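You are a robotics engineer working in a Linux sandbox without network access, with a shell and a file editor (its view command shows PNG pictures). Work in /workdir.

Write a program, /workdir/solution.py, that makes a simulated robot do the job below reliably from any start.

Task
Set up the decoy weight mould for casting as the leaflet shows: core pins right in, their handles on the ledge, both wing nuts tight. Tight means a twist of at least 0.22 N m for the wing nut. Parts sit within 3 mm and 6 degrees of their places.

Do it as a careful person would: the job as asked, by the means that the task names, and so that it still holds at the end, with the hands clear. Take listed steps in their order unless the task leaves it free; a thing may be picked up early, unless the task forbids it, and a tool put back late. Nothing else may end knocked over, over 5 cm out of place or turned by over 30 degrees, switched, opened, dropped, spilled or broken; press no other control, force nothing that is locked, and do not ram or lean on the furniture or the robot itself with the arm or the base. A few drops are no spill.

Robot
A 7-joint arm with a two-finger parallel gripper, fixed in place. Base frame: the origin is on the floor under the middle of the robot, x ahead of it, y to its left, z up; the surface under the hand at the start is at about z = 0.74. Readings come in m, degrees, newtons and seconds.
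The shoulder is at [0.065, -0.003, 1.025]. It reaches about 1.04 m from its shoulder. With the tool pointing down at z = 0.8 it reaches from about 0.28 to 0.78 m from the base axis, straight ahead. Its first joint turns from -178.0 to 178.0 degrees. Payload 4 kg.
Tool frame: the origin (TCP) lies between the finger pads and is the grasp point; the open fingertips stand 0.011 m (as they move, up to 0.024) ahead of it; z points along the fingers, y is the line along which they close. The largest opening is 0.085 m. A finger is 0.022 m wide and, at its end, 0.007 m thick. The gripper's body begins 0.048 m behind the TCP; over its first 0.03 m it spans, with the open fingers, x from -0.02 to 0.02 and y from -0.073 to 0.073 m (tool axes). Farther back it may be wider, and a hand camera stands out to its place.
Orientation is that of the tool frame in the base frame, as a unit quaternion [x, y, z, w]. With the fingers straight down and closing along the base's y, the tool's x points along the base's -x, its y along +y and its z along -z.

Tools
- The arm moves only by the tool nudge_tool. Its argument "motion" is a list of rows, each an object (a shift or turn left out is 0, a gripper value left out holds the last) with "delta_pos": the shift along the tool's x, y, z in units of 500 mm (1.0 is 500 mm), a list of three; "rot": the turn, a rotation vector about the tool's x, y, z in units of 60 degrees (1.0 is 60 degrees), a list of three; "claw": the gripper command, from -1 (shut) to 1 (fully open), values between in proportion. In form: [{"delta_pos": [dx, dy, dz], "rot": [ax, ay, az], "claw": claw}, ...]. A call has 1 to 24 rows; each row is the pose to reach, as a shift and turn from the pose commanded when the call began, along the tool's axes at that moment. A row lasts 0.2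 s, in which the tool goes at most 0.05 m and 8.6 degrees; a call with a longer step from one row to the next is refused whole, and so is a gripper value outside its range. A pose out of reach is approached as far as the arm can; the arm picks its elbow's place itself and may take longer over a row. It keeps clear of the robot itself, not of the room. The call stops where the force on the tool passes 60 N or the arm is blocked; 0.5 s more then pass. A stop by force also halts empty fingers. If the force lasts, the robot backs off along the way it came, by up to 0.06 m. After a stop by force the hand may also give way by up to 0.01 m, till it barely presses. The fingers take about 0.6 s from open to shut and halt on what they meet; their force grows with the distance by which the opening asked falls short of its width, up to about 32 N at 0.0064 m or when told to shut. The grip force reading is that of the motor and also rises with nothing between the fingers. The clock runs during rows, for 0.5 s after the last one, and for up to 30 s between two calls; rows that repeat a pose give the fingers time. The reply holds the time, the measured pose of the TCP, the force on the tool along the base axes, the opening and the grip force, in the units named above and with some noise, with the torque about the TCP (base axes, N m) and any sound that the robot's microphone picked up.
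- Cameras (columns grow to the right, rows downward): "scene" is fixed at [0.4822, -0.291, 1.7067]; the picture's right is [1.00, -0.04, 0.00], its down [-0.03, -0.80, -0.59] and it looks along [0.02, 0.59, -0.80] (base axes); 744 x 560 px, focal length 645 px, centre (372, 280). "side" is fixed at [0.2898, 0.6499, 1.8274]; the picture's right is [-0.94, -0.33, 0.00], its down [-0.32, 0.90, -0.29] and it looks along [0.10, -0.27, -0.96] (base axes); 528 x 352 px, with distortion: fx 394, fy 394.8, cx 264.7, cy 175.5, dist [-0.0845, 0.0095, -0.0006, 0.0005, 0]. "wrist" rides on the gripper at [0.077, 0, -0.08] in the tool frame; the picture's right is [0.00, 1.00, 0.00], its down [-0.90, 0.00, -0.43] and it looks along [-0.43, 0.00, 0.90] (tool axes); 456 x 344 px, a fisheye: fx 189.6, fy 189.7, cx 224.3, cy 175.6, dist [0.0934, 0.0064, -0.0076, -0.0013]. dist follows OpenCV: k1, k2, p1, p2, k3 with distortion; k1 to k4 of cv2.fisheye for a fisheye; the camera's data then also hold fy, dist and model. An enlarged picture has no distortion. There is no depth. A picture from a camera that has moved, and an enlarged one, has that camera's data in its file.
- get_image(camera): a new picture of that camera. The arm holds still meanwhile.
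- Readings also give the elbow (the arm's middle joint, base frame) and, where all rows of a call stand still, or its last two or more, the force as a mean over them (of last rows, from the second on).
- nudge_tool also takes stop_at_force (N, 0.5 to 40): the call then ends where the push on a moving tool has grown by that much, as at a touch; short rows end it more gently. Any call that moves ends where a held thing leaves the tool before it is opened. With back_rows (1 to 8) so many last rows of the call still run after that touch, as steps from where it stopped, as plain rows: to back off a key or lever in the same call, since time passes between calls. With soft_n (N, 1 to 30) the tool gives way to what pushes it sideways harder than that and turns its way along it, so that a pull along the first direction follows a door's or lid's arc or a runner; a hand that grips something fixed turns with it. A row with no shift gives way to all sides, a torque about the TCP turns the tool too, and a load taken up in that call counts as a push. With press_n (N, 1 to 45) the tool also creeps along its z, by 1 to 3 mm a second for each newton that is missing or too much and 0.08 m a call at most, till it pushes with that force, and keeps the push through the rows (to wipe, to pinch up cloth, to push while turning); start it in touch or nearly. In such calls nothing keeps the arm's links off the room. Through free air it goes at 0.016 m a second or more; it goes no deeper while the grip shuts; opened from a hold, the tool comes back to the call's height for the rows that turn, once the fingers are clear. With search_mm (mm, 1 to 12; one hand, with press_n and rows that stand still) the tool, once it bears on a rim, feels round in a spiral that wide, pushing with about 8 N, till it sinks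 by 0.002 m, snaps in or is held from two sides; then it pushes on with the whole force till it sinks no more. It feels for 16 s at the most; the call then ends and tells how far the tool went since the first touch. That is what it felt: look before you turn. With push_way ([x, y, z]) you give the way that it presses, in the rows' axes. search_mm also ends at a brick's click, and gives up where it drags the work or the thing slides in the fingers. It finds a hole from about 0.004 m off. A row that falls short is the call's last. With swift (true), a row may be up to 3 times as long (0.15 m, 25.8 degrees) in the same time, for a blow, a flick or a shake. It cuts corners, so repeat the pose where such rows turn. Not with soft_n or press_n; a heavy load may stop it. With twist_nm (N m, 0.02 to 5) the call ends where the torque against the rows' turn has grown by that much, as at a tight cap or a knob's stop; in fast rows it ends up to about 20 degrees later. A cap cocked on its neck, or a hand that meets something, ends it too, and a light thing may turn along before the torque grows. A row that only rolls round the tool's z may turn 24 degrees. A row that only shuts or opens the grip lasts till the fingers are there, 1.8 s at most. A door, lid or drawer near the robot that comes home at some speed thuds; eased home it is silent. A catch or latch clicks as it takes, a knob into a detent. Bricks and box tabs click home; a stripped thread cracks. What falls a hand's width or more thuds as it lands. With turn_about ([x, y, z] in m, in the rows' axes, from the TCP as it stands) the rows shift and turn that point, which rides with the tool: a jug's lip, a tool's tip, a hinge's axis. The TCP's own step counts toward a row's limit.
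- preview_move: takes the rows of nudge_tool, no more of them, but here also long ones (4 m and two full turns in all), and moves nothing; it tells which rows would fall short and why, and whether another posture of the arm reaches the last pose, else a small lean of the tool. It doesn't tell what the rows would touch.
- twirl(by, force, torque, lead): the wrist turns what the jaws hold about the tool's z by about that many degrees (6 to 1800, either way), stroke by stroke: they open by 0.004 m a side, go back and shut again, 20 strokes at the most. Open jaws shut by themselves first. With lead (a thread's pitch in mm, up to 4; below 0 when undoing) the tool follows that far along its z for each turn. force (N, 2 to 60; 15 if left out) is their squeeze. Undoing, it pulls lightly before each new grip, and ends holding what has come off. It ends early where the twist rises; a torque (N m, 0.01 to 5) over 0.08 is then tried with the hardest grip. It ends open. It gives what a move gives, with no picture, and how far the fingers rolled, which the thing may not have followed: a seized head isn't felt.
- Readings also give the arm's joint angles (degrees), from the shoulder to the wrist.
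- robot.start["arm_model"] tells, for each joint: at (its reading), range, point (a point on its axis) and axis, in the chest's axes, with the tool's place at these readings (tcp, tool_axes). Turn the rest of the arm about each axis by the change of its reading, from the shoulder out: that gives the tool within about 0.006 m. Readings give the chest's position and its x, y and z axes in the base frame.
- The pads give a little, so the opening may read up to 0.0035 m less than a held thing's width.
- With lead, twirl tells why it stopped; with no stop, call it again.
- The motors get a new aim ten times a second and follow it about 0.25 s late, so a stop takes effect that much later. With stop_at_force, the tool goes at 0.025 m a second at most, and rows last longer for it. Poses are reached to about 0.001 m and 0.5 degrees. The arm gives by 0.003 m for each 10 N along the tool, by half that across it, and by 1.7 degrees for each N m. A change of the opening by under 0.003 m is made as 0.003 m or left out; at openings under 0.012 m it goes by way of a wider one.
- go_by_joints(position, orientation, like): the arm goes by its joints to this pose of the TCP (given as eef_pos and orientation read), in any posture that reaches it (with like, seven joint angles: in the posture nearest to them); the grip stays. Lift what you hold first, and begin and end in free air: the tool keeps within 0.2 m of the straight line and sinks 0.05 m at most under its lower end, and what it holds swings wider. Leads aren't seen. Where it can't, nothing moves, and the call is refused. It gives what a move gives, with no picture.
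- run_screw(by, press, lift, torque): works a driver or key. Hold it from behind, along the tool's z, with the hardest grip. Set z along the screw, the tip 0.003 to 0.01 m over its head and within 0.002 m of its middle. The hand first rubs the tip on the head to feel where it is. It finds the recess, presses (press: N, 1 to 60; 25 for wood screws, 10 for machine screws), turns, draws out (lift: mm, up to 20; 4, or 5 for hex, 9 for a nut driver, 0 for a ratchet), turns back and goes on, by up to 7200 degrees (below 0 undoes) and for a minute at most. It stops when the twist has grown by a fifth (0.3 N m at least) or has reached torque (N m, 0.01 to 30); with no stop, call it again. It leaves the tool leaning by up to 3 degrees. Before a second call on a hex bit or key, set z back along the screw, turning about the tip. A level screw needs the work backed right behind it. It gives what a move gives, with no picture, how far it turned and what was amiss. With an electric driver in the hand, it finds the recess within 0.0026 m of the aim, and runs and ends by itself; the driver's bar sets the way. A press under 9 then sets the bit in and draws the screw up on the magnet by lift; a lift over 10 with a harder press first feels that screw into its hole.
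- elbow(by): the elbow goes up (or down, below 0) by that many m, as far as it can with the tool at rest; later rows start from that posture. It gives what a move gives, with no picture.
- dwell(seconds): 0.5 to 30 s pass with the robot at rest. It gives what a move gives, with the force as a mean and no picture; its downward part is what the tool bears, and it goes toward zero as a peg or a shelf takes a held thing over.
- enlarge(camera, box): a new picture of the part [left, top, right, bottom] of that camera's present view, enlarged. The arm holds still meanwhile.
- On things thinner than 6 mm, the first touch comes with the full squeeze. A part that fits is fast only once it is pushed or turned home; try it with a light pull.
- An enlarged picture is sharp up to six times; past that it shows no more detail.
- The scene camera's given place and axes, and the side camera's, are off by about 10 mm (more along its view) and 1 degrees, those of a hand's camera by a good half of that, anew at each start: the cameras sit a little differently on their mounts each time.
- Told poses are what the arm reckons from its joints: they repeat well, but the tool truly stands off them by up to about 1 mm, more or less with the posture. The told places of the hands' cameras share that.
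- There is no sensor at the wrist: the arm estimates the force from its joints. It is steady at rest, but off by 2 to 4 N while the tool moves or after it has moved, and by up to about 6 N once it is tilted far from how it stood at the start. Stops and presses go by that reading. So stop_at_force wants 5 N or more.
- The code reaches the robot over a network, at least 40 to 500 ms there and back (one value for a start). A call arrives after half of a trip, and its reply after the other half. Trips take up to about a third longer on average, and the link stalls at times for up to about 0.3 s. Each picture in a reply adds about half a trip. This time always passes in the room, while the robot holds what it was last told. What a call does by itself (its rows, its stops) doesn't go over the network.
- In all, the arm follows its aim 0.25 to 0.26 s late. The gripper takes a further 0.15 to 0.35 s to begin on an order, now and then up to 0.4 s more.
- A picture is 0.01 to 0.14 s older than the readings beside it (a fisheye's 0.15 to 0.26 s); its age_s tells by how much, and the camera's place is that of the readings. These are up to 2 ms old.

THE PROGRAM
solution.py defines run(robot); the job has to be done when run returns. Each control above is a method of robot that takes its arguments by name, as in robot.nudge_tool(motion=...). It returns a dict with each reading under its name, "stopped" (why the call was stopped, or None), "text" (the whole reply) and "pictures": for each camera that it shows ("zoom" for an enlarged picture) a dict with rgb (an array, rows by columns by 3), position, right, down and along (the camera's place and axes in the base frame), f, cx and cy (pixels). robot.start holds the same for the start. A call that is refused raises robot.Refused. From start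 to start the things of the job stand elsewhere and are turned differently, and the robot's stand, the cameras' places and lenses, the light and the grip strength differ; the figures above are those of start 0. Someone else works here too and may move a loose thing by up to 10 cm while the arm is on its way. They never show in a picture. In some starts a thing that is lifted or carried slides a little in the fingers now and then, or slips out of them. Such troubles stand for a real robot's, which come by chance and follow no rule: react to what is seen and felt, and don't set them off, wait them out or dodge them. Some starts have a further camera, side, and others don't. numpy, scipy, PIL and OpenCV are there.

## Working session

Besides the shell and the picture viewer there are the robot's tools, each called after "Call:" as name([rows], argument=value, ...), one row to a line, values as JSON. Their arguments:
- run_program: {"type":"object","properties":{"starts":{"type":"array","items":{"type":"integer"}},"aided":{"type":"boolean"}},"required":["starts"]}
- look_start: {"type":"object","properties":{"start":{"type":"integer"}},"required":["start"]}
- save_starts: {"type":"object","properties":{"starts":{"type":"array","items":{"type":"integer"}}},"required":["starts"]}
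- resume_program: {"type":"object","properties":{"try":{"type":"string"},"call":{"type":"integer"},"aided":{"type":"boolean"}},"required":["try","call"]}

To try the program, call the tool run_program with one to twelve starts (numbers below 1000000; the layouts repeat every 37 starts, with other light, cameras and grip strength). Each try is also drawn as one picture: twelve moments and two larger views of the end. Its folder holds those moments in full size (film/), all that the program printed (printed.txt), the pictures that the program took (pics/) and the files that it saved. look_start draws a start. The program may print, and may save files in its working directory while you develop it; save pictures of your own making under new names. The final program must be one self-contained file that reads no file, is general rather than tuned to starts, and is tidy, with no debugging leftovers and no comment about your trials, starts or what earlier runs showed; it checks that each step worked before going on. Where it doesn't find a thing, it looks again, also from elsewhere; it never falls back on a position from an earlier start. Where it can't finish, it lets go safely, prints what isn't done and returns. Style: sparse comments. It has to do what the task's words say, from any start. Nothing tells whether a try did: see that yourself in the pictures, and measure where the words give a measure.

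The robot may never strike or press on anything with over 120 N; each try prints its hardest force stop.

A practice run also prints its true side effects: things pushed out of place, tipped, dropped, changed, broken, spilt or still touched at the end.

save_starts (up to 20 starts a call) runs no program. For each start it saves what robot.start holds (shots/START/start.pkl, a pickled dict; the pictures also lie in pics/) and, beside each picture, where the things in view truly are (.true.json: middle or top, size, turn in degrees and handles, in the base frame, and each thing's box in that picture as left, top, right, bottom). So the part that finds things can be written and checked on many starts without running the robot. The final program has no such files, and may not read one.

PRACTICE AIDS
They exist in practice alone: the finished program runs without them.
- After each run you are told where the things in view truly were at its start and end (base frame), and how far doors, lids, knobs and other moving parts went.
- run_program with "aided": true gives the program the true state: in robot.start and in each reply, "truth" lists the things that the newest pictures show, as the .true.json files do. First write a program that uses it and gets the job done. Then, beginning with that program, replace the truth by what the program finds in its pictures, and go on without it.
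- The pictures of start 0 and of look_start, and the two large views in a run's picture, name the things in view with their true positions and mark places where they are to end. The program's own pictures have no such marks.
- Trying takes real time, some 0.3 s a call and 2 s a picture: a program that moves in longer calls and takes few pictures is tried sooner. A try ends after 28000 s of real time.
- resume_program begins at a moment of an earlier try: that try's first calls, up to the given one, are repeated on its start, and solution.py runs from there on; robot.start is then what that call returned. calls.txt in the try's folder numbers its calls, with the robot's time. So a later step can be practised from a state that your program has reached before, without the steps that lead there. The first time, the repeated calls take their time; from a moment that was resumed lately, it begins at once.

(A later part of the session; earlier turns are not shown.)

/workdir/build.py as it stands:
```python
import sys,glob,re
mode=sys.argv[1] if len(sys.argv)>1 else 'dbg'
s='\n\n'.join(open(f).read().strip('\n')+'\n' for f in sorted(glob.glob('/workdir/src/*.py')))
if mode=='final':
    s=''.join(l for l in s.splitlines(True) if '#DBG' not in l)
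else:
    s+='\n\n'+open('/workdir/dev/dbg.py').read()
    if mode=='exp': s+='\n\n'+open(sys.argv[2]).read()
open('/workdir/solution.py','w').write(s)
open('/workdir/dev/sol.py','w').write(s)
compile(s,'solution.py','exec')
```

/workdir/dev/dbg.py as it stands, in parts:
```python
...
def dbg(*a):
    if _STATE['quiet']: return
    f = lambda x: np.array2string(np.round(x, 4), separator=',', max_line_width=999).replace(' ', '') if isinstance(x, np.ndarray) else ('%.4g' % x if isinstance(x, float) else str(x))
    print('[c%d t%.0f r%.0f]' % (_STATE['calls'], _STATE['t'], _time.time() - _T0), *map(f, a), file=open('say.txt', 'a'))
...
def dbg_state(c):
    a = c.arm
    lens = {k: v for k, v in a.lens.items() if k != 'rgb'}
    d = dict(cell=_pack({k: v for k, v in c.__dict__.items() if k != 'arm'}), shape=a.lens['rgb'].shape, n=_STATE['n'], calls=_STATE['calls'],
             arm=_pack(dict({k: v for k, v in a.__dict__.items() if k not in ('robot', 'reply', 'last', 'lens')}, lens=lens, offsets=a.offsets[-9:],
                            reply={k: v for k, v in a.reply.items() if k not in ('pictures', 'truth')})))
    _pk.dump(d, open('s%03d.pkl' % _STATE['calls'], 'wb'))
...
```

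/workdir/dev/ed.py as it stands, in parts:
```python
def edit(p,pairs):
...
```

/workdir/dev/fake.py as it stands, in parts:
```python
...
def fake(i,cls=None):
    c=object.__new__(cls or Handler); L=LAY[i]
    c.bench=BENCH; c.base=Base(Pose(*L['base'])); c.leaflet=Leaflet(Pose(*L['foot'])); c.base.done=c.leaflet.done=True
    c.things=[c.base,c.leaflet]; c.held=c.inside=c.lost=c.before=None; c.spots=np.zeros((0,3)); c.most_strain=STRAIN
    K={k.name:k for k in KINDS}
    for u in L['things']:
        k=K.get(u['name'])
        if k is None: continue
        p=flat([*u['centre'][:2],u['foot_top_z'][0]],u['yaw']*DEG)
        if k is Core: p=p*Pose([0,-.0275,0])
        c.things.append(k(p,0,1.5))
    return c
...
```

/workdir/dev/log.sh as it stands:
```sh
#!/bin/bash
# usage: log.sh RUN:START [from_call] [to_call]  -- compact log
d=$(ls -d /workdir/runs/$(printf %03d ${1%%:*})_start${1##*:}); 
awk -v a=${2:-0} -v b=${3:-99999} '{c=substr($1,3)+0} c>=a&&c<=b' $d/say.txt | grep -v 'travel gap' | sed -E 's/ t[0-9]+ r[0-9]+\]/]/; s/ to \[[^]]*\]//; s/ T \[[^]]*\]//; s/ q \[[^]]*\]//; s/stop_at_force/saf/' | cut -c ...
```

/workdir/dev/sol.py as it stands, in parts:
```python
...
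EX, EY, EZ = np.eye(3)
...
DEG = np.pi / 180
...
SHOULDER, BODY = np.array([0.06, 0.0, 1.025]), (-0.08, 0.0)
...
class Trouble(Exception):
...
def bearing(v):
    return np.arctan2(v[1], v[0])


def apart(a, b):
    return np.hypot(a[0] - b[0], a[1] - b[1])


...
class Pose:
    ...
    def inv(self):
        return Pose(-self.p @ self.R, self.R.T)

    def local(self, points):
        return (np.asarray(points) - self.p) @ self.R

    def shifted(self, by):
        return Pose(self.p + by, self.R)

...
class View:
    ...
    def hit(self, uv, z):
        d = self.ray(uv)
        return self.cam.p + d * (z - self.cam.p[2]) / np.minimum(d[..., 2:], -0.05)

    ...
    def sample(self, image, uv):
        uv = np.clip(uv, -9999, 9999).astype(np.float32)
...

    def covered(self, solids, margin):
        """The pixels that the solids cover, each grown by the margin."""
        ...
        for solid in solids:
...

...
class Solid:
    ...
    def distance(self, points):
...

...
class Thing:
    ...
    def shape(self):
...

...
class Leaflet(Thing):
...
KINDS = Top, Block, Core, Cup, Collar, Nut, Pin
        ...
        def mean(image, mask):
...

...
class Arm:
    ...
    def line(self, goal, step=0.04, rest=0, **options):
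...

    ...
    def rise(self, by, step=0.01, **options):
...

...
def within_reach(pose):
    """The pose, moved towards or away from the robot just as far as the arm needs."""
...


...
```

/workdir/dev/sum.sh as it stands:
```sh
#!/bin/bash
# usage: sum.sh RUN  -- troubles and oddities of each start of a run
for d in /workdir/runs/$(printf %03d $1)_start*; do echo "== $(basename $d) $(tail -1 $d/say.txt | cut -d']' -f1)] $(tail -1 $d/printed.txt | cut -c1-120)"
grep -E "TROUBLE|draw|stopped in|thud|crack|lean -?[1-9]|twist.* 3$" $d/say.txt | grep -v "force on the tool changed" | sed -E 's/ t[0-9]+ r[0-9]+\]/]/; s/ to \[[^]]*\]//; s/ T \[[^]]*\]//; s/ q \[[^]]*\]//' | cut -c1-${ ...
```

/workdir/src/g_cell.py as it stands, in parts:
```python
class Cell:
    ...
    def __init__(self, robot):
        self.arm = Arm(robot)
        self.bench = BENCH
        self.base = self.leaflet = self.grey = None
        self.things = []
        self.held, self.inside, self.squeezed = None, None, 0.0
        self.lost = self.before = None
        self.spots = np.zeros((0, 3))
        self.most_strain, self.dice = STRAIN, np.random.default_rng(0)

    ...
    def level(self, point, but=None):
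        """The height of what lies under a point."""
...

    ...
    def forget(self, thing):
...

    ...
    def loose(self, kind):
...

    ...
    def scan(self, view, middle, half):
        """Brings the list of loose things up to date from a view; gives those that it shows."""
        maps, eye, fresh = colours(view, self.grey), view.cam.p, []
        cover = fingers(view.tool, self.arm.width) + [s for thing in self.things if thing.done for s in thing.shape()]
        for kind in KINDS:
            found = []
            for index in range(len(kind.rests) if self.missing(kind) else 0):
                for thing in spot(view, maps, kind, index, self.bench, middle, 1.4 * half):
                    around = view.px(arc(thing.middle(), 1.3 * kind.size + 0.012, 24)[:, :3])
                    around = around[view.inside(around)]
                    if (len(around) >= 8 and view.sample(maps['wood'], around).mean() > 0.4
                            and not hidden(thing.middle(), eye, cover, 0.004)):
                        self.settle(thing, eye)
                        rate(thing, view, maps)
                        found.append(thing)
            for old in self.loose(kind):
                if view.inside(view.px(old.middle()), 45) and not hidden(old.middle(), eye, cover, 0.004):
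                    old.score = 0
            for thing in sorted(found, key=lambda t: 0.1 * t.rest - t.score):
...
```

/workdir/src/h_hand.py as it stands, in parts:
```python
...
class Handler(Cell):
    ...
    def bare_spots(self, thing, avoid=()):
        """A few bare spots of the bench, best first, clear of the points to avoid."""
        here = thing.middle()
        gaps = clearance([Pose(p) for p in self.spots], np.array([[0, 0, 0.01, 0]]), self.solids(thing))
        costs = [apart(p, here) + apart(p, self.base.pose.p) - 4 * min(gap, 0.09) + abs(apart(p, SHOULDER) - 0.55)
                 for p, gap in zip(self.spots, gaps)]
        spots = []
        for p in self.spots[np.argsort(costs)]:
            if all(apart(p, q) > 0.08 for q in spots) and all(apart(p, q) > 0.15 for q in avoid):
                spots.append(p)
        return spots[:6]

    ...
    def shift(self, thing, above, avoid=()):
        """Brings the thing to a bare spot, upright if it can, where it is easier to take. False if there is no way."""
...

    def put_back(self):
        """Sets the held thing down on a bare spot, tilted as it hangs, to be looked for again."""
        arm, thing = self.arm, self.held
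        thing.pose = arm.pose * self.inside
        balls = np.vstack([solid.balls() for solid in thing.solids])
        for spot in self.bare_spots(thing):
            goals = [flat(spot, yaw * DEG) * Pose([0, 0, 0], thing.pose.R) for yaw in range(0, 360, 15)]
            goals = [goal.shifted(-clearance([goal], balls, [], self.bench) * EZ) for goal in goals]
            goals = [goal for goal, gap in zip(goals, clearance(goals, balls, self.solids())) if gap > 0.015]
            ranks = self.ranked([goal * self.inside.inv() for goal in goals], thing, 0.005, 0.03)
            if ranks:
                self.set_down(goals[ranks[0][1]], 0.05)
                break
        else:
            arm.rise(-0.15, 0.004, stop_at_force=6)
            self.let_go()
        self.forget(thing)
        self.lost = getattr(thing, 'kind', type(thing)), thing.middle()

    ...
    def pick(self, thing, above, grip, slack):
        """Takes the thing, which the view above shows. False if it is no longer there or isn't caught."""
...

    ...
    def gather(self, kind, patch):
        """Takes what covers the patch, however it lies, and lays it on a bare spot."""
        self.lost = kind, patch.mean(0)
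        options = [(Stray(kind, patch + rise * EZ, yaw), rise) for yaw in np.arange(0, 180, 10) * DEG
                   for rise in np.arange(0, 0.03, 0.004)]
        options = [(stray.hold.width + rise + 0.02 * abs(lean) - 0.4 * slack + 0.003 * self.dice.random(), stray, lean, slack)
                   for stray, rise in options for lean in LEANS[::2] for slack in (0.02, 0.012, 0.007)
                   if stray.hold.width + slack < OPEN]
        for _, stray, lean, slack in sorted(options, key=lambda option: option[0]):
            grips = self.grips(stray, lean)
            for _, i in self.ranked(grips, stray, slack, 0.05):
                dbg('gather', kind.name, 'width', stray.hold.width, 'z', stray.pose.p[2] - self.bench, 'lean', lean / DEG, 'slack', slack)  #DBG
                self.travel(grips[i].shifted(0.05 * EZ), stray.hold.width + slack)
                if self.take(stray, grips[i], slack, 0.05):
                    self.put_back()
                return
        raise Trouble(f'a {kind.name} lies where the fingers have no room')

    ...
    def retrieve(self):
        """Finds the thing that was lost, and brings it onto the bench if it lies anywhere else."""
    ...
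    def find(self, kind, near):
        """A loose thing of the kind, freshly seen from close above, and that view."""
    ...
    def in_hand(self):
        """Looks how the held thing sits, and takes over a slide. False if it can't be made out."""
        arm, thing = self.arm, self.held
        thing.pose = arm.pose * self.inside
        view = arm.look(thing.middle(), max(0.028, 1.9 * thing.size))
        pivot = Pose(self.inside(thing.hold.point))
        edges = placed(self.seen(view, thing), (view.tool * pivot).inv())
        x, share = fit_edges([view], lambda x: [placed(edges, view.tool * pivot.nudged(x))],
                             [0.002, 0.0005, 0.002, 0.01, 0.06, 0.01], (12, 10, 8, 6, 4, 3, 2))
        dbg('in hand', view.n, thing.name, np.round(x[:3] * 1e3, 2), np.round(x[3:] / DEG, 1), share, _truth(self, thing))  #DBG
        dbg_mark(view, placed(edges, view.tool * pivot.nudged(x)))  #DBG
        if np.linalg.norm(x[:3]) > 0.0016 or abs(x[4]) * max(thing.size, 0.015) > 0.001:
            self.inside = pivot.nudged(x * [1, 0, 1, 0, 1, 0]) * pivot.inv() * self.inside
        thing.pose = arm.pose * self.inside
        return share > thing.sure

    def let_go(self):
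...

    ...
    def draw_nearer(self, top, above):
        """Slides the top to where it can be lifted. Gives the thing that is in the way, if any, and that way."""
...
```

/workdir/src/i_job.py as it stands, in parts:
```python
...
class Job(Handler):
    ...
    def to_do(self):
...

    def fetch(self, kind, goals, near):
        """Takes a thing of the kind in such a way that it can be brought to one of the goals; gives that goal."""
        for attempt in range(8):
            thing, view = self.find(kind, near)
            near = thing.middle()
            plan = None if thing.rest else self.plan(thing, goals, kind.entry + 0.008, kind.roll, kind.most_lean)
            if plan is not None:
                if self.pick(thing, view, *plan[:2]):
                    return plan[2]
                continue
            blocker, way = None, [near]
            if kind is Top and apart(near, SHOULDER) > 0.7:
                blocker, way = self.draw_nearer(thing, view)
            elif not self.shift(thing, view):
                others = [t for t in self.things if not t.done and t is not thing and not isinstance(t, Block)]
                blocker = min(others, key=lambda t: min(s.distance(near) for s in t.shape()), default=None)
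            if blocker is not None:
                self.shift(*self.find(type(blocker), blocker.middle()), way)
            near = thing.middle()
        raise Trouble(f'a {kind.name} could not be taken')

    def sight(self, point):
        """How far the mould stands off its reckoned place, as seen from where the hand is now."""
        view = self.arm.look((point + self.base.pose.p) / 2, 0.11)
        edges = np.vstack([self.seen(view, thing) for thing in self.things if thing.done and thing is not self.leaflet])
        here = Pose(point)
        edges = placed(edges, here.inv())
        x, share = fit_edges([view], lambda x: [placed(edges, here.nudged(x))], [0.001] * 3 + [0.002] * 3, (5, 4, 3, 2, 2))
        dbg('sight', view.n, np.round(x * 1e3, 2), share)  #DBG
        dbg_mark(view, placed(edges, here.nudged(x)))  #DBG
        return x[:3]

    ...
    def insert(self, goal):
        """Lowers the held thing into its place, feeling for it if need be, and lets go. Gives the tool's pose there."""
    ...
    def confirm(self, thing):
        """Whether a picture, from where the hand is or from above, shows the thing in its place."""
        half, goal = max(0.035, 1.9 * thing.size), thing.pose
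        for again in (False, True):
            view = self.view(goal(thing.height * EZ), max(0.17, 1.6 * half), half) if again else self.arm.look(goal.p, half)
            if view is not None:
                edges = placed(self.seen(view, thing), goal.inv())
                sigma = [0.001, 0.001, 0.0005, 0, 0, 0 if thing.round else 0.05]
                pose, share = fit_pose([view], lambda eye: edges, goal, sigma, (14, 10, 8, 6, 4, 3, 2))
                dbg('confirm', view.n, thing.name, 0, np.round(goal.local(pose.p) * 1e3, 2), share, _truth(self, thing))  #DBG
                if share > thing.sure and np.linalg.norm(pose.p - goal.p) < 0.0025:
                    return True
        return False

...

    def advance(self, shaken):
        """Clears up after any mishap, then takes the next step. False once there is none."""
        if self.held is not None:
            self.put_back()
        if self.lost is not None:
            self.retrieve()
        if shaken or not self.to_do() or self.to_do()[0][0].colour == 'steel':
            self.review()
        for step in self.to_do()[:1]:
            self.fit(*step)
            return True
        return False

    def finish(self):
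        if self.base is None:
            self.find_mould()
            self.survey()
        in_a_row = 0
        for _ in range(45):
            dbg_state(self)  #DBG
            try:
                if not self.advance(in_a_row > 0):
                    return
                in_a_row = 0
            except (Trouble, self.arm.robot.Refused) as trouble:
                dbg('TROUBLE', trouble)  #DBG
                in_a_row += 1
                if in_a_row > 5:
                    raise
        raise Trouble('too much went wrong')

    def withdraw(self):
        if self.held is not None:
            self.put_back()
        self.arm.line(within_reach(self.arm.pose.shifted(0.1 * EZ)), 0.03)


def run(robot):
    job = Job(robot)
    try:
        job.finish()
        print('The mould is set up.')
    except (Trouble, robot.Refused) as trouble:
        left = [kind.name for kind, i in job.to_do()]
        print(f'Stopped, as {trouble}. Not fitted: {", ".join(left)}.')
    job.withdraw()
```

View /workdir/m1.png

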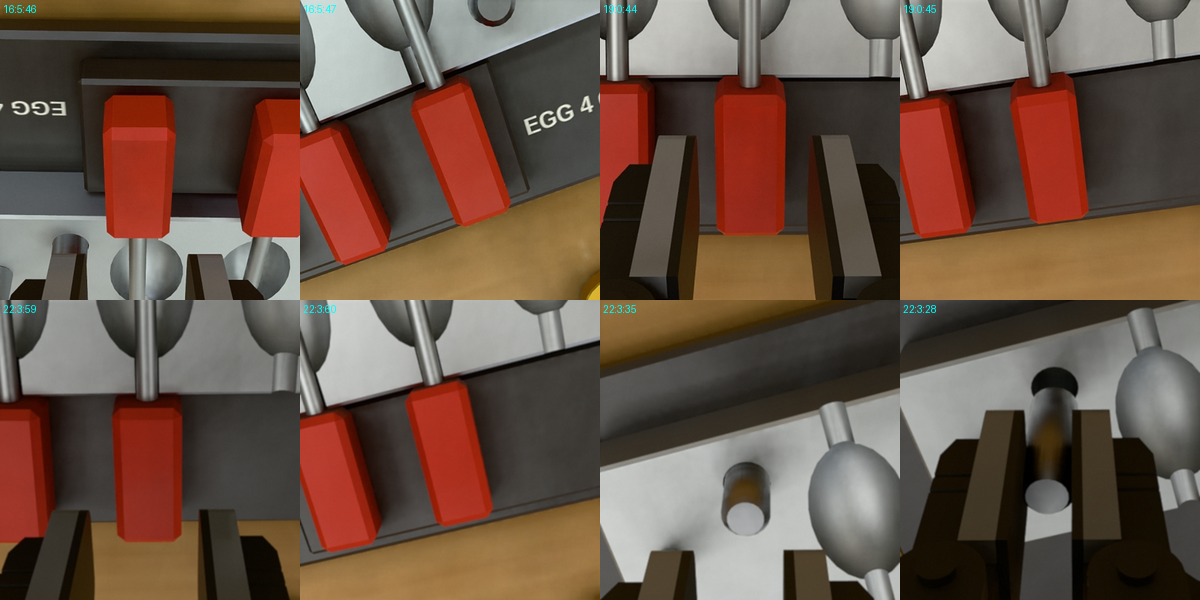

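```bash
cd /workdir/dev; cat ed.py | head -30; cat > /tmp/p1.py <<'E'
import sys; sys.path.insert(0,'/workdir/dev')
from ed import edit
edit('g_cell.py',[
("""        for kind in KINDS:
            found = []
""","""        ground = np.maximum(maps['wood'], view.covered(cover, 0.002))
        for kind in KINDS:
            found = []
"""),
("view.sample(maps['wood'], around).mean() > 0.4","view.sample(ground, around).mean() > 0.45"),
("self.lost = self.before = None\n","self.lost = self.before = None\n        self.setbacks = 0\n"),
])
edit('h_hand.py',[
("return spots[:6]","return spots[:9]"),
("return share > thing.sure\n","return share > thing.sure - 0.04 * self.setbacks\n"),
])
edit('i_job.py',[
(("    def fetch(self, kind, goals, near):","    def sight(self, point):"),
'''    def make_way(self, thing, view):
        """Moves a thing that can't be taken as it lies, or else a loose neighbour that is in the way."""
        middle = thing.middle()
        if isinstance(thing, Top) and apart(middle, SHOULDER) > 0.7:
            blocker, way = self.draw_nearer(thing, view)
            if blocker is not None:
                self.shift(*self.find(type(blocker), blocker.middle()), way)
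            return
        if self.shift(thing, view):
            return
        gaps = {other: min(solid.distance(middle) for solid in other.shape()) for other in self.things
                if not other.done and other is not thing and not isinstance(other, Block)}
        for other in sorted(gaps, key=gaps.get)[:1]:
            if gaps[other] < thing.size + 0.04 and self.shift(*self.find(type(other), other.middle()), [middle]):
                return
        patch = view.hit(np.argwhere(view.covered(thing.shape(), 0))[::5, ::-1], middle[2])
        patch[:, 2] = self.level(middle, thing) + 0.008
        self.gather(type(thing), patch)
        self.retrieve()

    def fetch(self, kind, goals, near):
        """Takes a thing of the kind in such a way that it can be brought to one of the goals; gives that goal."""
        for attempt in range(8):
            thing, view = self.find(kind, near)
            plan = None if thing.rest else self.plan(thing, goals, kind.entry + 0.008, kind.roll, kind.most_lean)
            if plan is None:
                self.make_way(thing, view)
            elif self.pick(thing, view, *plan[:2]):
                return plan[2]
            near = thing.middle()
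        raise Trouble(f'a {kind.name} could not be taken')

'''),
("if share > thing.sure and np.linalg.norm(pose.p - goal.p) < 0.0025:",
 "off = goal.inv() * pose\n                if share > thing.sure and np.linalg.norm(off.p) < 0.0025 and abs(bearing(off.R[:, 0])) < 3 * DEG:"),
("np.round(goal.local(pose.p) * 1e3, 2), share, _truth","np.round(goal.local(pose.p) * 1e3, 2), share, round(bearing(goal.R.T @ pose.R[:, 0]) / DEG, 1), _truth"),
("    def advance(self, shaken):","    def advance(self):"),
("if shaken or not self.to_do()","if self.setbacks or not self.to_do()"),
(("        in_a_row = 0\n        for _ in range(45):","        raise Trouble('too much went wrong')"),
'''        for _ in range(45):
            dbg_state(self)  #DBG
            try:
                if not self.advance():
                    return
                self.setbacks = 0
            except (Trouble, self.arm.robot.Refused) as trouble:
                dbg('TROUBLE', trouble)  #DBG
                self.setbacks += 1
                if self.setbacks > 5:
                    raise
'''),
(("    def withdraw(self):","def run(robot):"),
'''    def withdraw(self):
        """Sets down whatever is still held and lifts the hand clear."""
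        try:
            if self.held is not None:
                self.put_back()
        except (Trouble, self.arm.robot.Refused):
            if self.held is not None:
                self.lower_here()
        self.arm.line(within_reach(self.arm.pose.shifted(0.1 * EZ)), 0.03)


'''),
])
edit('h_hand.py',[
("""            arm.rise(-0.15, 0.004, stop_at_force=6)
            self.let_go()
        self.forget(thing)
""","""            self.lower_here()
        self.forget(thing)
"""),
("    def put_back(self):",'''    def lower_here(self):
        self.arm.rise(-0.15, 0.004, stop_at_force=6)
        self.let_go()

    def put_back(self):'''),
("""        self.lost = kind, patch.mean(0)
        options""","""        self.lost = kind, patch.mean(0)
        for old in self.loose(kind):
            if apart(old.middle(), patch.mean(0)) < kind.size + 0.008:
                self.forget(old)
        options"""),
])
E
python3 /tmp/p1.py; cd ..; python3 build.py; grep -n "_restore" -A22 dev/dbg.py | head -70; cat dev/resume.py; W=140 dev/log.sh 22:18 385 490 | grep -v '\] rows' | head -30
```

```text
def edit(p,pairs):
    p='/workdir/src/'+p; s=open(p).read()
    for a,b in pairs:
        if isinstance(a,tuple):
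            i=s.index(a[0]); j=s.index(a[1],i) if a[1] else len(s); s=s[:i]+b+s[j:]
        else:
            assert s.count(a)==1,(p,a,s.count(a)); s=s.replace(a,b)
    open(p,'w').write(s)
58:def _restore(cls, robot, d):
59-    c = object.__new__(cls); memo = {}
60-    c.lost = c.before = None; c.most_strain = STRAIN
61-    c.__dict__.update(_unpack(d['cell'], memo)); c.dice = np.random.default_rng(0)
62-    if 'hold' in c.__dict__: c.inside = c.__dict__.pop('hold')
63-    a = c.arm = object.__new__(Arm); a.__dict__.update(_unpack(d['arm'], memo)); a.robot = robot
64-    a.lens['rgb'] = np.zeros(d['shape'], np.uint8); a.last = {}
65-    _STATE['n'] = d['n']; _STATE['calls'] = d['calls']
66-    return c
67-def _tick():
68-    _STATE['calls'] += 1; _STATE['own'] = _STATE.get('own', 0) + 1
69-    if _STATE['own'] > _STATE.get('budget', 800): raise SystemError('debug budget used up')
import sys,glob,base64,zlib,subprocess
a=sys.argv[1].split(':'); d=glob.glob(f'/workdir/runs/{int(a[0]):03d}_start{a[1]}')[0]
blob=base64.b64encode(zlib.compress(open(f'{d}/s{int(sys.argv[2]):03d}.pkl','rb').read())).decode()
body=open(sys.argv[3]).read() if len(sys.argv)>3 else "def run(robot):\n    _load(robot).finish()\n"
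open('/tmp/exp.py','w').write(f"def _load(robot,cls=None):\n    import zlib,base64\n    return _restore(cls or globals().get('Job') or Handler,robot,_pk.loads(zlib.decompress(base64.b64decode('{blob}'))))\n"+body)
subprocess.run(['python3','/workdir/build.py','exp','/tmp/exp.py']); print(d.split('/')[-1])
[c385] standoff 124 wing nut snap [0.04,0.5,0.] 0.5709 both [-0.08,0.17,0.64,0.,0.,5.93] 0.5821 ('truth', [0.3, -1.7, 0.2], 66.0, 0)
[c388] gripped 0.0161 off [-0.49,-0.15,-0.3]
[c390] elbow [-27.1,34.3,22.3,120.5,-25.6,29.5,-43.5]
[c393] in hand 125 wing nut [0.07,-0.13,0.31] [-0.,-0.5,0.7] 0.529 ('truth', [0.0, -0.6, 0.1], -107.0, 1)
[c394] sight 126 [0.35,-0.38,0.18,0.25,0.26,0.95] 0.362
[c396] on stud [0.58,0.43,8.06]
[c398] pull 0.0001 sank 0.0008
[c460] twist 0.41 0.03 high 0.0004742 stroke 11 1
[c462] twist 0.5 0.03 high 0.0004159 stroke 11 1
[c463] twist 0.54 0.03 high 0.0004093 stroke 11 2
[c464] twist 0.66 0.03 high 0.0004023 stroke 11 3
[c470] confirm 128 brass collar 0 [0.27,-0.82,0.06] 0.5682 ('truth', [0.0, -2.1, 0.3], 62.0, 0)
[c471] elbow [-4.5,26.3,16.7,95.6,-8.5,59.5,8.2]
[c473] scan 129 [('wing nut', 0, [1.0, 0.62], [-0.3, 0.7, -0.2])]
[c473] plan wing nut lean 0 slack 0.018 cost 1.464
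[c475] standoff 130 wing nut snap [-0.03,0.32,0.] 0.5906 both [-0.03,-0.04,0.58,0.,0.,11.41] 0.5773 ('truth', [0.3, -0.7, 0.2], -102.0, 0)
[c478] gripped 0.0161 off [0.27,0.04,-0.25]
[c480] elbow [-41.8,48.9,20.,84.4,-19.4,49.9,-33.7]
[c483] in hand 131 wing nut [-0.25,0.3,0.64] [-0.,-0.2,-0.2] 0.6615 ('truth', [0.1, -1.5, -0.6], 60.0, 0)
[c484] sight 132 [0.39,-0.73,0.24,1.32,0.29,1.57] 0.6766
[c486] on stud [0.06,0.11,8.35]
[c488] pull 0.0001 sank 0.0005
```

```bash
cd /workdir/dev; cat > /tmp/p1.py <<'E'
import sys; sys.path.insert(0,'/workdir/dev')
from ed import edit
edit('h_hand.py',[("""        for old in self.loose(kind):
            if apart(old.middle(), patch.mean(0)) < kind.size + 0.008:
                self.forget(old)
        options""","        options")])
edit('i_job.py',[("        self.gather(type(thing), patch)\n","        self.forget(thing)\n        self.gather(type(thing), patch)\n")])
E
python3 /tmp/p1.py; sed -i 's/c.lost = c.before = None; c.most_strain = STRAIN/c.lost = c.before = None; c.most_strain = STRAIN; c.setbacks = 0/' dbg.py; sed -i 's/c.most_strain=STRAIN/c.most_strain=STRAIN; c.setbacks=0/' fake.py; python3 resume.py 22:18 556
```

```text
022_start18
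```

Call:
resume_program(try="022_start18", call=556, aided=true)

```text
start 18: the program ran to its end; ended at 1374 s after 111 calls; force stops 0; side effects: none; picture: runs/023_start18/film.png
truly, at the start (base frame, m): guide pin middle [0.507, 0.211, 0.76], turned -75.0 degrees; guide pin middle [0.412, -0.11, 0.756], turned 116.0 degrees; core pin middle [0.392, 0.337, 0.748], turned 46.0 degrees; pouring cup middle [0.388, 0.221, 0.755], turned -153.0 degrees; core pin middle [0.411, 0.153, 0.748], turned -90.0 degrees; pouring cup middle [0.562, 0.331, 0.755], turned 53.0 degrees; core pin middle [0.399, 0.107, 0.748], turned -86.0 degrees; pouring cup middle [0.578, -0.18, 0.755], turned -47.0 degrees; core pin middle [0.313, -0.038, 0.748], turned 173.0 degrees; pouring cup middle [0.318, 0.273, 0.755], turned -4.0 degrees; mould top middle [0.611, -0.463, 0.751], turned 79.0 degrees; brass collar middle [0.51, -0.428, 0.744], turned 48.0 degrees; brass collar middle [0.413, -0.33, 0.744], turned 32.0 degrees; wing nut middle [0.333, -0.257, 0.75], turned 66.0 degrees; wing nut middle [0.39, -0.438, 0.75], turned -102.0 degrees; pin block middle [0.541, 0.168, 0.746], turned -75.0 degrees
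truly, at the end (base frame, m): guide pin middle [0.516, -0.2, 0.766], turned -140.0 degrees; core pin middle [0.513, -0.178, 0.766], turned -90.0 degrees; pouring cup middle [0.53, -0.115, 0.794], turned 101.0 degrees; core pin middle [0.513, -0.146, 0.766], turned -90.0 degrees; pouring cup middle [0.531, -0.178, 0.794], turned -52.0 degrees; core pin middle [0.513, -0.114, 0.766], turned -90.0 degrees; pouring cup middle [0.53, -0.082, 0.794], turned -132.0 degrees; core pin middle [0.513, -0.082, 0.766], turned -90.0 degrees; pouring cup middle [0.531, -0.146, 0.794], turned -124.0 degrees; mould top middle [0.53, -0.131, 0.777], turned 91.0 degrees; brass collar middle [0.53, -0.223, 0.792], turned 62.0 degrees; brass collar middle [0.531, -0.038, 0.792], turned 76.0 degrees; wing nut middle [0.53, -0.038, 0.806], turned -105.0 degrees; wing nut middle [0.53, -0.222, 0.806], turned 57.0 degrees; decoy weight mould leaflet middle [0.771, -0.019, 0.873], turned -81.0 degrees; pin block middle [0.541, 0.168, 0.746], turned -75.0 degrees
```

```bash
cd /workdir/dev; W=170 ./log.sh 23:18 556 700 | grep -v '\] rows' | head -50
```

```text
[c558] scan 133 [('pouring cup', 1, [0.93, 0.53], [-0.3, 0.5, -0.5])]
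[c558] gather pouring cup width 0.03109 z 2.998e-15 lean 0 slack 0.02
[c562] gripped 0.0301 off [-0.18,-0.17,0.43]
[c569] scan 134 [('pouring cup', 1, [1.0, 0.77], [41.5, 38.7, -0.5])]
[c571] scan 135 [('pouring cup', 1, [1.0, 0.62], [41.8, 38.4, -0.5])]
[c571] plan pouring cup lean -13 slack 0.018 cost 2.642
[c573] standoff 136 pouring cup snap [0.07,0.29,0.] 0.5311 both [-0.08,0.04,-0.37,0.,0.,0.23] 0.6151 ('truth', [0.2, -1.4, -0.5], -3.0, 84)
[c576] gripped 0.0245 off [0.24,-0.15,-0.18]
[c585] plain posture [-16.5,15.9,-4.2,88.8,1.3,75.,-0.9]
[c587] scan 137 [('pouring cup', 0, [0.98, 0.87], [37.1, 39.3, 2.8])]
[c587] plan pouring cup lean 0 slack 0.018 cost 0.3467
[c589] standoff 138 pouring cup snap [-0.07,-0.15,0.] 0.6685 both [0.03,-0.15,0.23,0.,0.,0.] 0.7538 ('truth', [-0.1, -1.3, 0.2], -114.0, 0)
[c592] gripped 0.0257 off [0.59,0.32,-0.21]
[c595] in hand 139 pouring cup [-0.26,-0.14,0.8] [0.3,-0.3,-0.] 0.6417 ('truth', [-0.1, -0.1, -1.0], -129.0, 0)
[c596] sight 140 [0.65,-0.6,0.48,0.74,-0.61,-0.33] 0.6144
[c598] down [1.74,-0.7,9.] 0.008518
[c600] in hand 141 pouring cup [-0.29,-0.37,0.72] [0.2,-1.1,0.] 0.6508 ('truth', [0.0, -0.0, -0.4], -130.0, 1)
[c601] sight 142 [0.78,-0.67,0.26,0.85,-1.01,-0.55] 0.6538
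[c603] down [0.85,-0.44,0.49] 0.0002355
[c606] confirm 143 pouring cup 0 [0.45,-0.41,0.18] 0.7067 -0 ('truth', [0.4, -1.1, -0.3], -132.0, 0)
[c608] scan 144 [('pouring cup', 0, [0.97, 0.84], [0.2, 0.7, -0.2])]
[c608] plan pouring cup lean 0 slack 0.018 cost 0.5655
[c610] standoff 145 pouring cup snap [-0.08,0.02,0.] 0.6379 both [-0.03,0.03,0.08,0.,0.,0.] 0.7002 ('truth', [-0.2, -0.7, 0.2], -153.0, 0)
[c613] gripped 0.026 off [0.53,0.5,-0.35]
[c618] in hand 146 pouring cup [0.52,-0.13,-0.3] [0.2,-0.2,-0.] 0.6543 ('truth', [0.4, -1.1, -0.3], 102.0, 1)
[c619] sight 147 [0.47,-0.32,0.25,0.55,0.08,0.06] 0.5396
[c621] down [0.32,0.21,0.18] -7.11e-05
[c624] confirm 148 pouring cup 0 [0.62,0.55,0.04] 0.6439 0 ('truth', [0.3, -2.1, -0.3], 101.0, 0)
[c626] scan 149 [('pouring cup', 0, [0.98, 0.81], [0.3, -0.2, -0.2])]
[c626] plan pouring cup lean 0 slack 0.018 cost 0.5384
[c628] standoff 150 pouring cup snap [-0.01,-0.18,0.] 0.6775 both [0.08,-0.07,0.27,0.,0.,0.] 0.7377 ('truth', [-0.3, 0.2, 0.2], -4.0, 0)
[c631] gripped 0.026 off [0.65,0.39,-0.28]
[c636] in hand 151 pouring cup [-0.25,-0.24,-0.19] [0.2,-0.4,-0.] 0.6383 ('truth', [0.5, -0.6, 0.3], -124.0, 1)
[c637] sight 152 [0.58,-0.39,0.37,1.12,0.66,1.1] 0.444
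[c639] down [-0.03,0.65,0.5] 0.0001332
[c642] confirm 153 pouring cup 0 [0.24,1.11,0.22] 0.6581 0 ('truth', [1.2, -1.1, -0.3], -124.0, 0)
[c644] scan 154 [('pouring cup', 0, [0.99, 0.83], [0.1, 0.4, -0.2])]
[c644] plan pouring cup lean 0 slack 0.018 cost 0.5152
[c646] standoff 155 pouring cup snap [-0.32,0.02,0.] 0.7154 both [-0.02,0.15,0.53,0.,0.,0.] 0.7634 ('truth', [-0.1, -0.4, 0.2], 53.0, 0)
[c649] gripped 0.0239 off [-0.23,-0.09,-0.24]
[c655] in hand 156 pouring cup [0.24,-0.04,0.4] [-0.4,-0.2,-0.] 0.7024 ('truth', [-0.3, -1.0, -0.5], -52.0, 1)
[c656] sight 157 [0.42,-0.66,0.21,1.52,0.96,-0.4] 0.4228
[c658] down [0.51,0.83,0.99] 0.0007802
[c661] confirm 158 pouring cup 0 [0.33,0.62,0.13] 0.7119 0 ('truth', [1.1, -1.1, -0.3], -52.0, 0)
[c664] confirm 160 pouring cup 0 [0.6,-0.26,-0.06] 0.7234 -0 ('truth', [0.4, -1.1, -0.3], -132.0, 0)
[c665] confirm 161 pouring cup 0 [0.86,0.7,-0.03] 0.799 0 ('truth', [0.3, -2.1, -0.3], 101.0, 0)
[c666] confirm 162 pouring cup 0 [-0.14,0.85,-0.2] 0.8429 0 ('truth', [1.2, -1.1, -0.3], -124.0, 0)
[c667] confirm 163 pouring cup 0 [0.22,0.95,-0.06] 0.8342 0 ('truth', [1.1, -1.1, -0.3], -52.0, 0)
```

View /workdir/runs/023_start18/film.png

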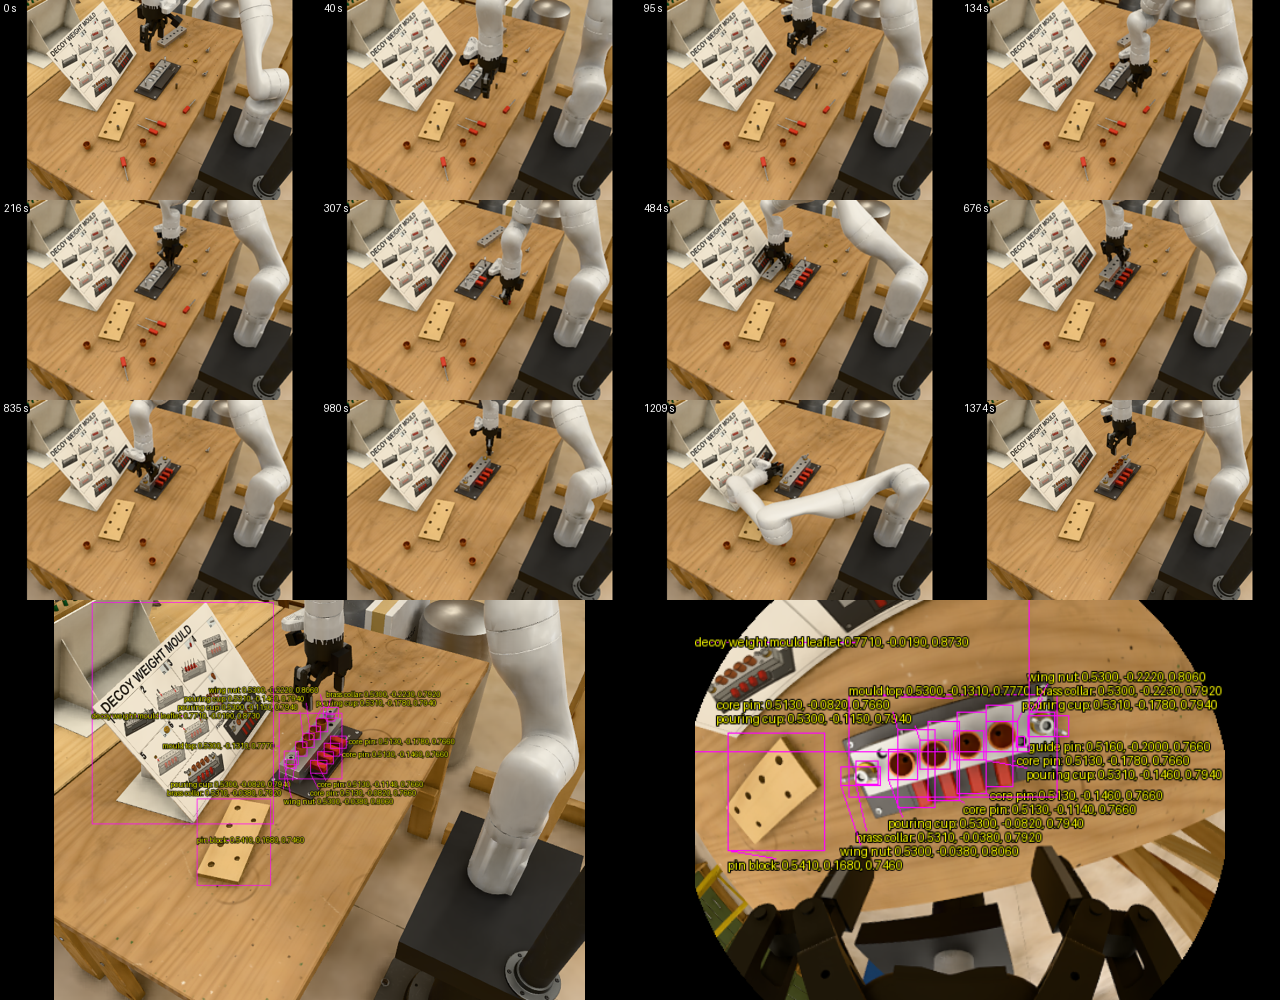

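```bash
cd /workdir; python3 build.py; cp -r src /tmp/src_bak5; ls runs | tr '\n' ' '
```

```text
001_start0 003_start0 004_start0 005_start0 006_start8 006_start9 007_start1 007_start13 007_start2 007_start5 008_start5 009_start5 010_start5 011_start5 012_start5 013_start5 014_start5 015_start5 016_start5 016_start8 017_start0 017_start13 017_start17 017_start2 017_start8 017_start9 018_start9 019_start0 019_start13 019_start8 019_start9 020_start1 020_start3 021_start18 022_start18 022_start3 023_start18 
```

Call:
run_program(starts=[46,37,54,41], aided=true)

```text
start 46: the program ran to its end; ended at 920 s after 501 calls; force stops 0; side effects: none; picture: runs/024_start46/film.png
truly, at the start (base frame, m): guide pin middle [0.509, 0.533, 0.76], turned -60.0 degrees; guide pin middle [0.559, 0.446, 0.76], turned -60.0 degrees; core pin middle [0.252, 0.419, 0.748], turned -160.0 degrees; pouring cup middle [0.453, 0.207, 0.755], turned 112.0 degrees; core pin middle [0.354, 0.394, 0.748], turned -73.0 degrees; pouring cup middle [0.306, 0.568, 0.755], turned 30.0 degrees; core pin middle [0.413, 0.364, 0.748], turned -41.0 degrees; pouring cup middle [0.78, 0.292, 0.755], turned -141.0 degrees; core pin middle [0.455, 0.287, 0.748], turned -28.0 degrees; pouring cup middle [0.582, 0.19, 0.755], turned 79.0 degrees; mould top middle [0.97, 0.034, 0.751], turned -171.0 degrees; brass collar middle [0.83, 0.313, 0.744], turned -13.0 degrees; brass collar middle [0.616, 0.063, 0.744], turned -103.0 degrees; wing nut middle [0.704, -0.011, 0.75], turned 144.0 degrees; wing nut middle [0.714, 0.046, 0.75], turned -32.0 degrees
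truly, at the end (base frame, m): guide pin middle [0.719, 0.223, 0.766], turned -90.0 degrees; guide pin middle [0.64, 0.342, 0.766], turned -75.0 degrees; core pin middle [0.701, 0.237, 0.766], turned -45.0 degrees; pouring cup middle [0.691, 0.272, 0.794], turned 51.0 degrees; core pin middle [0.677, 0.259, 0.766], turned -46.0 degrees; pouring cup middle [0.714, 0.249, 0.794], turned -53.0 degrees; core pin middle [0.655, 0.282, 0.766], turned -46.0 degrees; pouring cup middle [0.645, 0.317, 0.794], turned -138.0 degrees; core pin middle [0.632, 0.304, 0.766], turned -46.0 degrees; pouring cup middle [0.669, 0.295, 0.794], turned 35.0 degrees; mould top middle [0.679, 0.283, 0.777], turned 135.0 degrees; brass collar middle [0.614, 0.349, 0.792], turned 2.0 degrees; brass collar middle [0.745, 0.218, 0.792], turned -88.0 degrees; wing nut middle [0.744, 0.218, 0.806], turned -89.0 degrees; wing nut middle [0.614, 0.348, 0.806], turned 84.0 degrees; pin block middle [0.553, 0.5, 0.746], turned -60.0 degrees
The mould is set up.

start 37: the program ran to its end; ended at 1040 s after 501 calls; force stops 0; side effects: none; picture: runs/024_start37/film.png
truly, at the start (base frame, m): guide pin middle [0.295, 0.581, 0.76], turned -44.0 degrees; guide pin middle [0.367, 0.511, 0.76], turned -44.0 degrees; core pin middle [0.169, 0.59, 0.748], turned 38.0 degrees; pouring cup middle [0.463, 0.556, 0.755], turned 3.0 degrees; core pin middle [0.227, 0.51, 0.748], turned 173.0 degrees; pouring cup middle [0.526, 0.652, 0.755], turned -75.0 degrees; core pin middle [0.27, 0.417, 0.748], turned 137.0 degrees; pouring cup middle [0.605, 0.422, 0.755], turned -33.0 degrees; core pin middle [0.312, 0.344, 0.748], turned -45.0 degrees; pouring cup middle [0.363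, 0.697, 0.755], turned -158.0 degrees; mould top middle [0.839, 0.154, 0.751], turned 109.0 degrees; brass collar middle [0.66, 0.397, 0.744], turned -163.0 degrees; brass collar middle [0.557, 0.098, 0.744], turned -126.0 degrees; wing nut middle [0.583, 0.164, 0.75], turned -171.0 degrees; wing nut middle [0.645, 0.014, 0.75], turned 89.0 degrees
truly, at the end (base frame, m): guide pin middle [0.577, 0.294, 0.766], turned -89.0 degrees; core pin middle [0.536, 0.33, 0.766], turned -45.0 degrees; pouring cup middle [0.526, 0.366, 0.794], turned -72.0 degrees; core pin middle [0.559, 0.308, 0.766], turned -45.0 degrees; pouring cup middle [0.549, 0.343, 0.794], turned -141.0 degrees; core pin middle [0.514, 0.353, 0.766], turned -46.0 degrees; pouring cup middle [0.503, 0.389, 0.794], turned -47.0 degrees; core pin middle [0.491, 0.376, 0.766], turned -45.0 degrees; pouring cup middle [0.571, 0.321, 0.794], turned 113.0 degrees; mould top middle [0.537, 0.354, 0.777], turned 135.0 degrees; brass collar middle [0.472, 0.42, 0.792], turned -148.0 degrees; brass collar middle [0.603, 0.289, 0.792], turned -110.0 degrees; wing nut middle [0.472, 0.419, 0.806], turned -69.0 degrees; wing nut middle [0.602, 0.289, 0.806], turned 107.0 degrees; decoy weight mould leaflet middle [0.768, 0.507, 0.873], turned -49.0 degrees; pin block middle [0.347, 0.562, 0.746], turned -44.0 degrees
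The mould is set up.

start 54: the program ran to its end; ended at 918 s after 504 calls; force stops 0; side effects: none; picture: runs/024_start54/film.png
truly, at the start (base frame, m): guide pin middle [0.351, 0.485, 0.756], turned 134.0 degrees; guide pin middle [0.385, 0.516, 0.76], turned -47.0 degrees; core pin middle [0.175, 0.489, 0.748], turned 178.0 degrees; pouring cup middle [0.482, 0.566, 0.755], turned 33.0 degrees; core pin middle [0.27, 0.48, 0.748], turned -60.0 degrees; pouring cup middle [0.611, 0.455, 0.755], turned 160.0 degrees; core pin middle [0.305, 0.371, 0.748], turned -33.0 degrees; pouring cup middle [0.472, 0.25, 0.755], turned -142.0 degrees; core pin middle [0.406, 0.385, 0.748], turned 145.0 degrees; pouring cup middle [0.188, 0.381, 0.755], turned 57.0 degrees; mould top middle [0.789, 0.131, 0.751], turned 130.0 degrees; brass collar middle [0.449, 0.118, 0.744], turned 177.0 degrees; brass collar middle [0.599, -0.025, 0.744], turned -17.0 degrees; wing nut middle [0.691, 0.078, 0.75], turned 55.0 degrees; wing nut middle [0.68, -0.078, 0.75], turned -2.0 degrees
truly, at the end (base frame, m): guide pin middle [0.612, 0.259, 0.766], turned 118.0 degrees; core pin middle [0.594, 0.273, 0.766], turned -45.0 degrees; pouring cup middle [0.585, 0.307, 0.794], turned -53.0 degrees; core pin middle [0.572, 0.295, 0.766], turned -46.0 degrees; pouring cup middle [0.562, 0.33, 0.794], turned 50.0 degrees; core pin middle [0.549, 0.318, 0.766], turned -45.0 degrees; pouring cup middle [0.539, 0.353, 0.794], turned -168.0 degrees; core pin middle [0.527, 0.341, 0.766], turned -46.0 degrees; pouring cup middle [0.607, 0.285, 0.794], turned -53.0 degrees; mould top middle [0.573, 0.319, 0.777], turned 135.0 degrees; brass collar middle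 [0.508, 0.383, 0.792], turned -152.0 degrees; brass collar middle [0.637, 0.254, 0.792], turned 13.0 degrees; wing nut middle [0.508, 0.383, 0.806], turned 154.0 degrees; wing nut middle [0.638, 0.253, 0.806], turned 108.0 degrees; decoy weight mould leaflet middle [0.74, 0.549, 0.873], turned -50.0 degrees; pin block middle [0.367, 0.568, 0.746], turned -47.0 degrees
The mould is set up.

start 41: the program ran to its end; ended at 990 s after 470 calls; force stops 0; side effects: none; picture: runs/024_start41/film.png
truly, at the start (base frame, m): guide pin middle [0.338, 0.48, 0.76], turned -45.0 degrees; guide pin middle [0.409, 0.409, 0.76], turned -45.0 degrees; core pin middle [0.193, 0.389, 0.748], turned 170.0 degrees; pouring cup middle [0.264, 0.44, 0.755], turned 141.0 degrees; core pin middle [0.242, 0.327, 0.748], turned -42.0 degrees; pouring cup middle [0.568, 0.366, 0.755], turned -18.0 degrees; core pin middle [0.292, 0.294, 0.748], turned -49.0 degrees; pouring cup middle [0.247, 0.571, 0.755], turned -67.0 degrees; core pin middle [0.363, 0.223, 0.748], turned -15.0 degrees; pouring cup middle [0.485, 0.581, 0.755], turned -119.0 degrees; mould top middle [0.884, 0.037, 0.751], turned 33.0 degrees; brass collar middle [0.621, -0.114, 0.744], turned 51.0 degrees; brass collar middle [0.421, 0.18, 0.744], turned 93.0 degrees; wing nut middle [0.566, 0.045, 0.75], turned -25.0 degrees; wing nut middle [0.779, 0.08, 0.75], turned 81.0 degrees; pin block middle [0.389, 0.46, 0.746], turned -45.0 degrees
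truly, at the end (base frame, m): guide pin middle [0.613, 0.188, 0.766], turned -90.0 degrees; core pin middle [0.595, 0.202, 0.766], turned -45.0 degrees; pouring cup middle [0.585, 0.237, 0.794], turned 49.0 degrees; core pin middle [0.572, 0.225, 0.766], turned -46.0 degrees; pouring cup middle [0.539, 0.282, 0.794], turned -33.0 degrees; core pin middle [0.549, 0.247, 0.766], turned -46.0 degrees; pouring cup middle [0.607, 0.215, 0.794], turned -173.0 degrees; core pin middle [0.526, 0.269, 0.766], turned -45.0 degrees; pouring cup middle [0.562, 0.26, 0.794], turned 151.0 degrees; mould top middle [0.573, 0.248, 0.777], turned -45.0 degrees; brass collar middle [0.638, 0.184, 0.792], turned 82.0 degrees; brass collar middle [0.508, 0.313, 0.792], turned 93.0 degrees; wing nut middle [0.508, 0.313, 0.806], turned 129.0 degrees; wing nut middle [0.638, 0.183, 0.806], turned 82.0 degrees; decoy weight mould leaflet middle [0.789, 0.449, 0.873], turned -46.0 degrees; pin block middle [0.389, 0.46, 0.746], turned -45.0 degrees
The mould is set up.
```

```bash
cd /workdir/dev; ./sum.sh 24
```

```text
== 024_start37 [c501 t1040 r1106] The mould is set up.
[c183] draw 0.32 11 hooked True None
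[c330] twist 0.56 -0.0575 high 0.0003493 stroke 11 3
[c421] twist 0.42 -0.04 high 0.0003885 stroke 11 3
[c460] plan pouring cup lean 18 slack 0.018 cost 0.6651
[c478] plan pouring cup lean 8 slack 0.018 cost 0.5963
== 024_start41 [c470 t990 r1062] The mould is set up.
[c156] draw 0.2864 15 hooked False None
[c298] twist 0.56 0.02667 high 0.0004415 stroke 11 3
[c307] plan wing nut lean 4 slack 0.018 cost 1.417
[c389] twist 0.8 -0.02333 high 0.0003472 stroke 11 3
[c410] plan pouring cup lean 4 slack 0.018 cost 0.5473
== 024_start46 [c501 t920 r1044] The mould is set up.
[c165] draw 0.6074 23 hooked False None
[c175] plan mould top lean 13 slack 0.018 cost 0.8661
[c193] plan brass collar lean 24 slack 0.018 cost 1.246
[c210] plan brass collar lean 4 slack 0.018 cost 1.926
[c241] TROUBLE a wing nut sits askew in the fingers
[c333] twist 0.57 0.06833 high 0.0003129 stroke 11 3
[c341] plan wing nut lean 4 slack 0.018 cost 1.115
[c416] twist 0.45 0.01727 high 0.0005177 stroke 10 3
[c422] plan pouring cup lean 13 slack 0.018 cost 0.3161
== 024_start54 [c504 t918 r1011] The mould is set up.
[c40] rows 24  err [0.,1.5,-0.7] [0.3,-0.2,-0.] F [0.9,-0.9,1.3] w 0 stopped in row 24: the held thing left the tool 
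[c41] TROUBLE a guide pin slipped out of the fingers
[c188] plan mould top lean 8 slack 0.018 cost 1.21
[c319] twist 0.4 -0.1891 high 0.0005284 stroke 10 3
[c407] twist 0.5 -0.1342 high 0.000421 stroke 11 3
[c435] rows 23  err [47.5,51.5,-28.3] [0.4,-0.,17.3] F [-0.5,0.6,0.9] w 0 stopped in row 13: the held thing left the tool 
[c436] TROUBLE a pouring cup slipped out of the fingers
```

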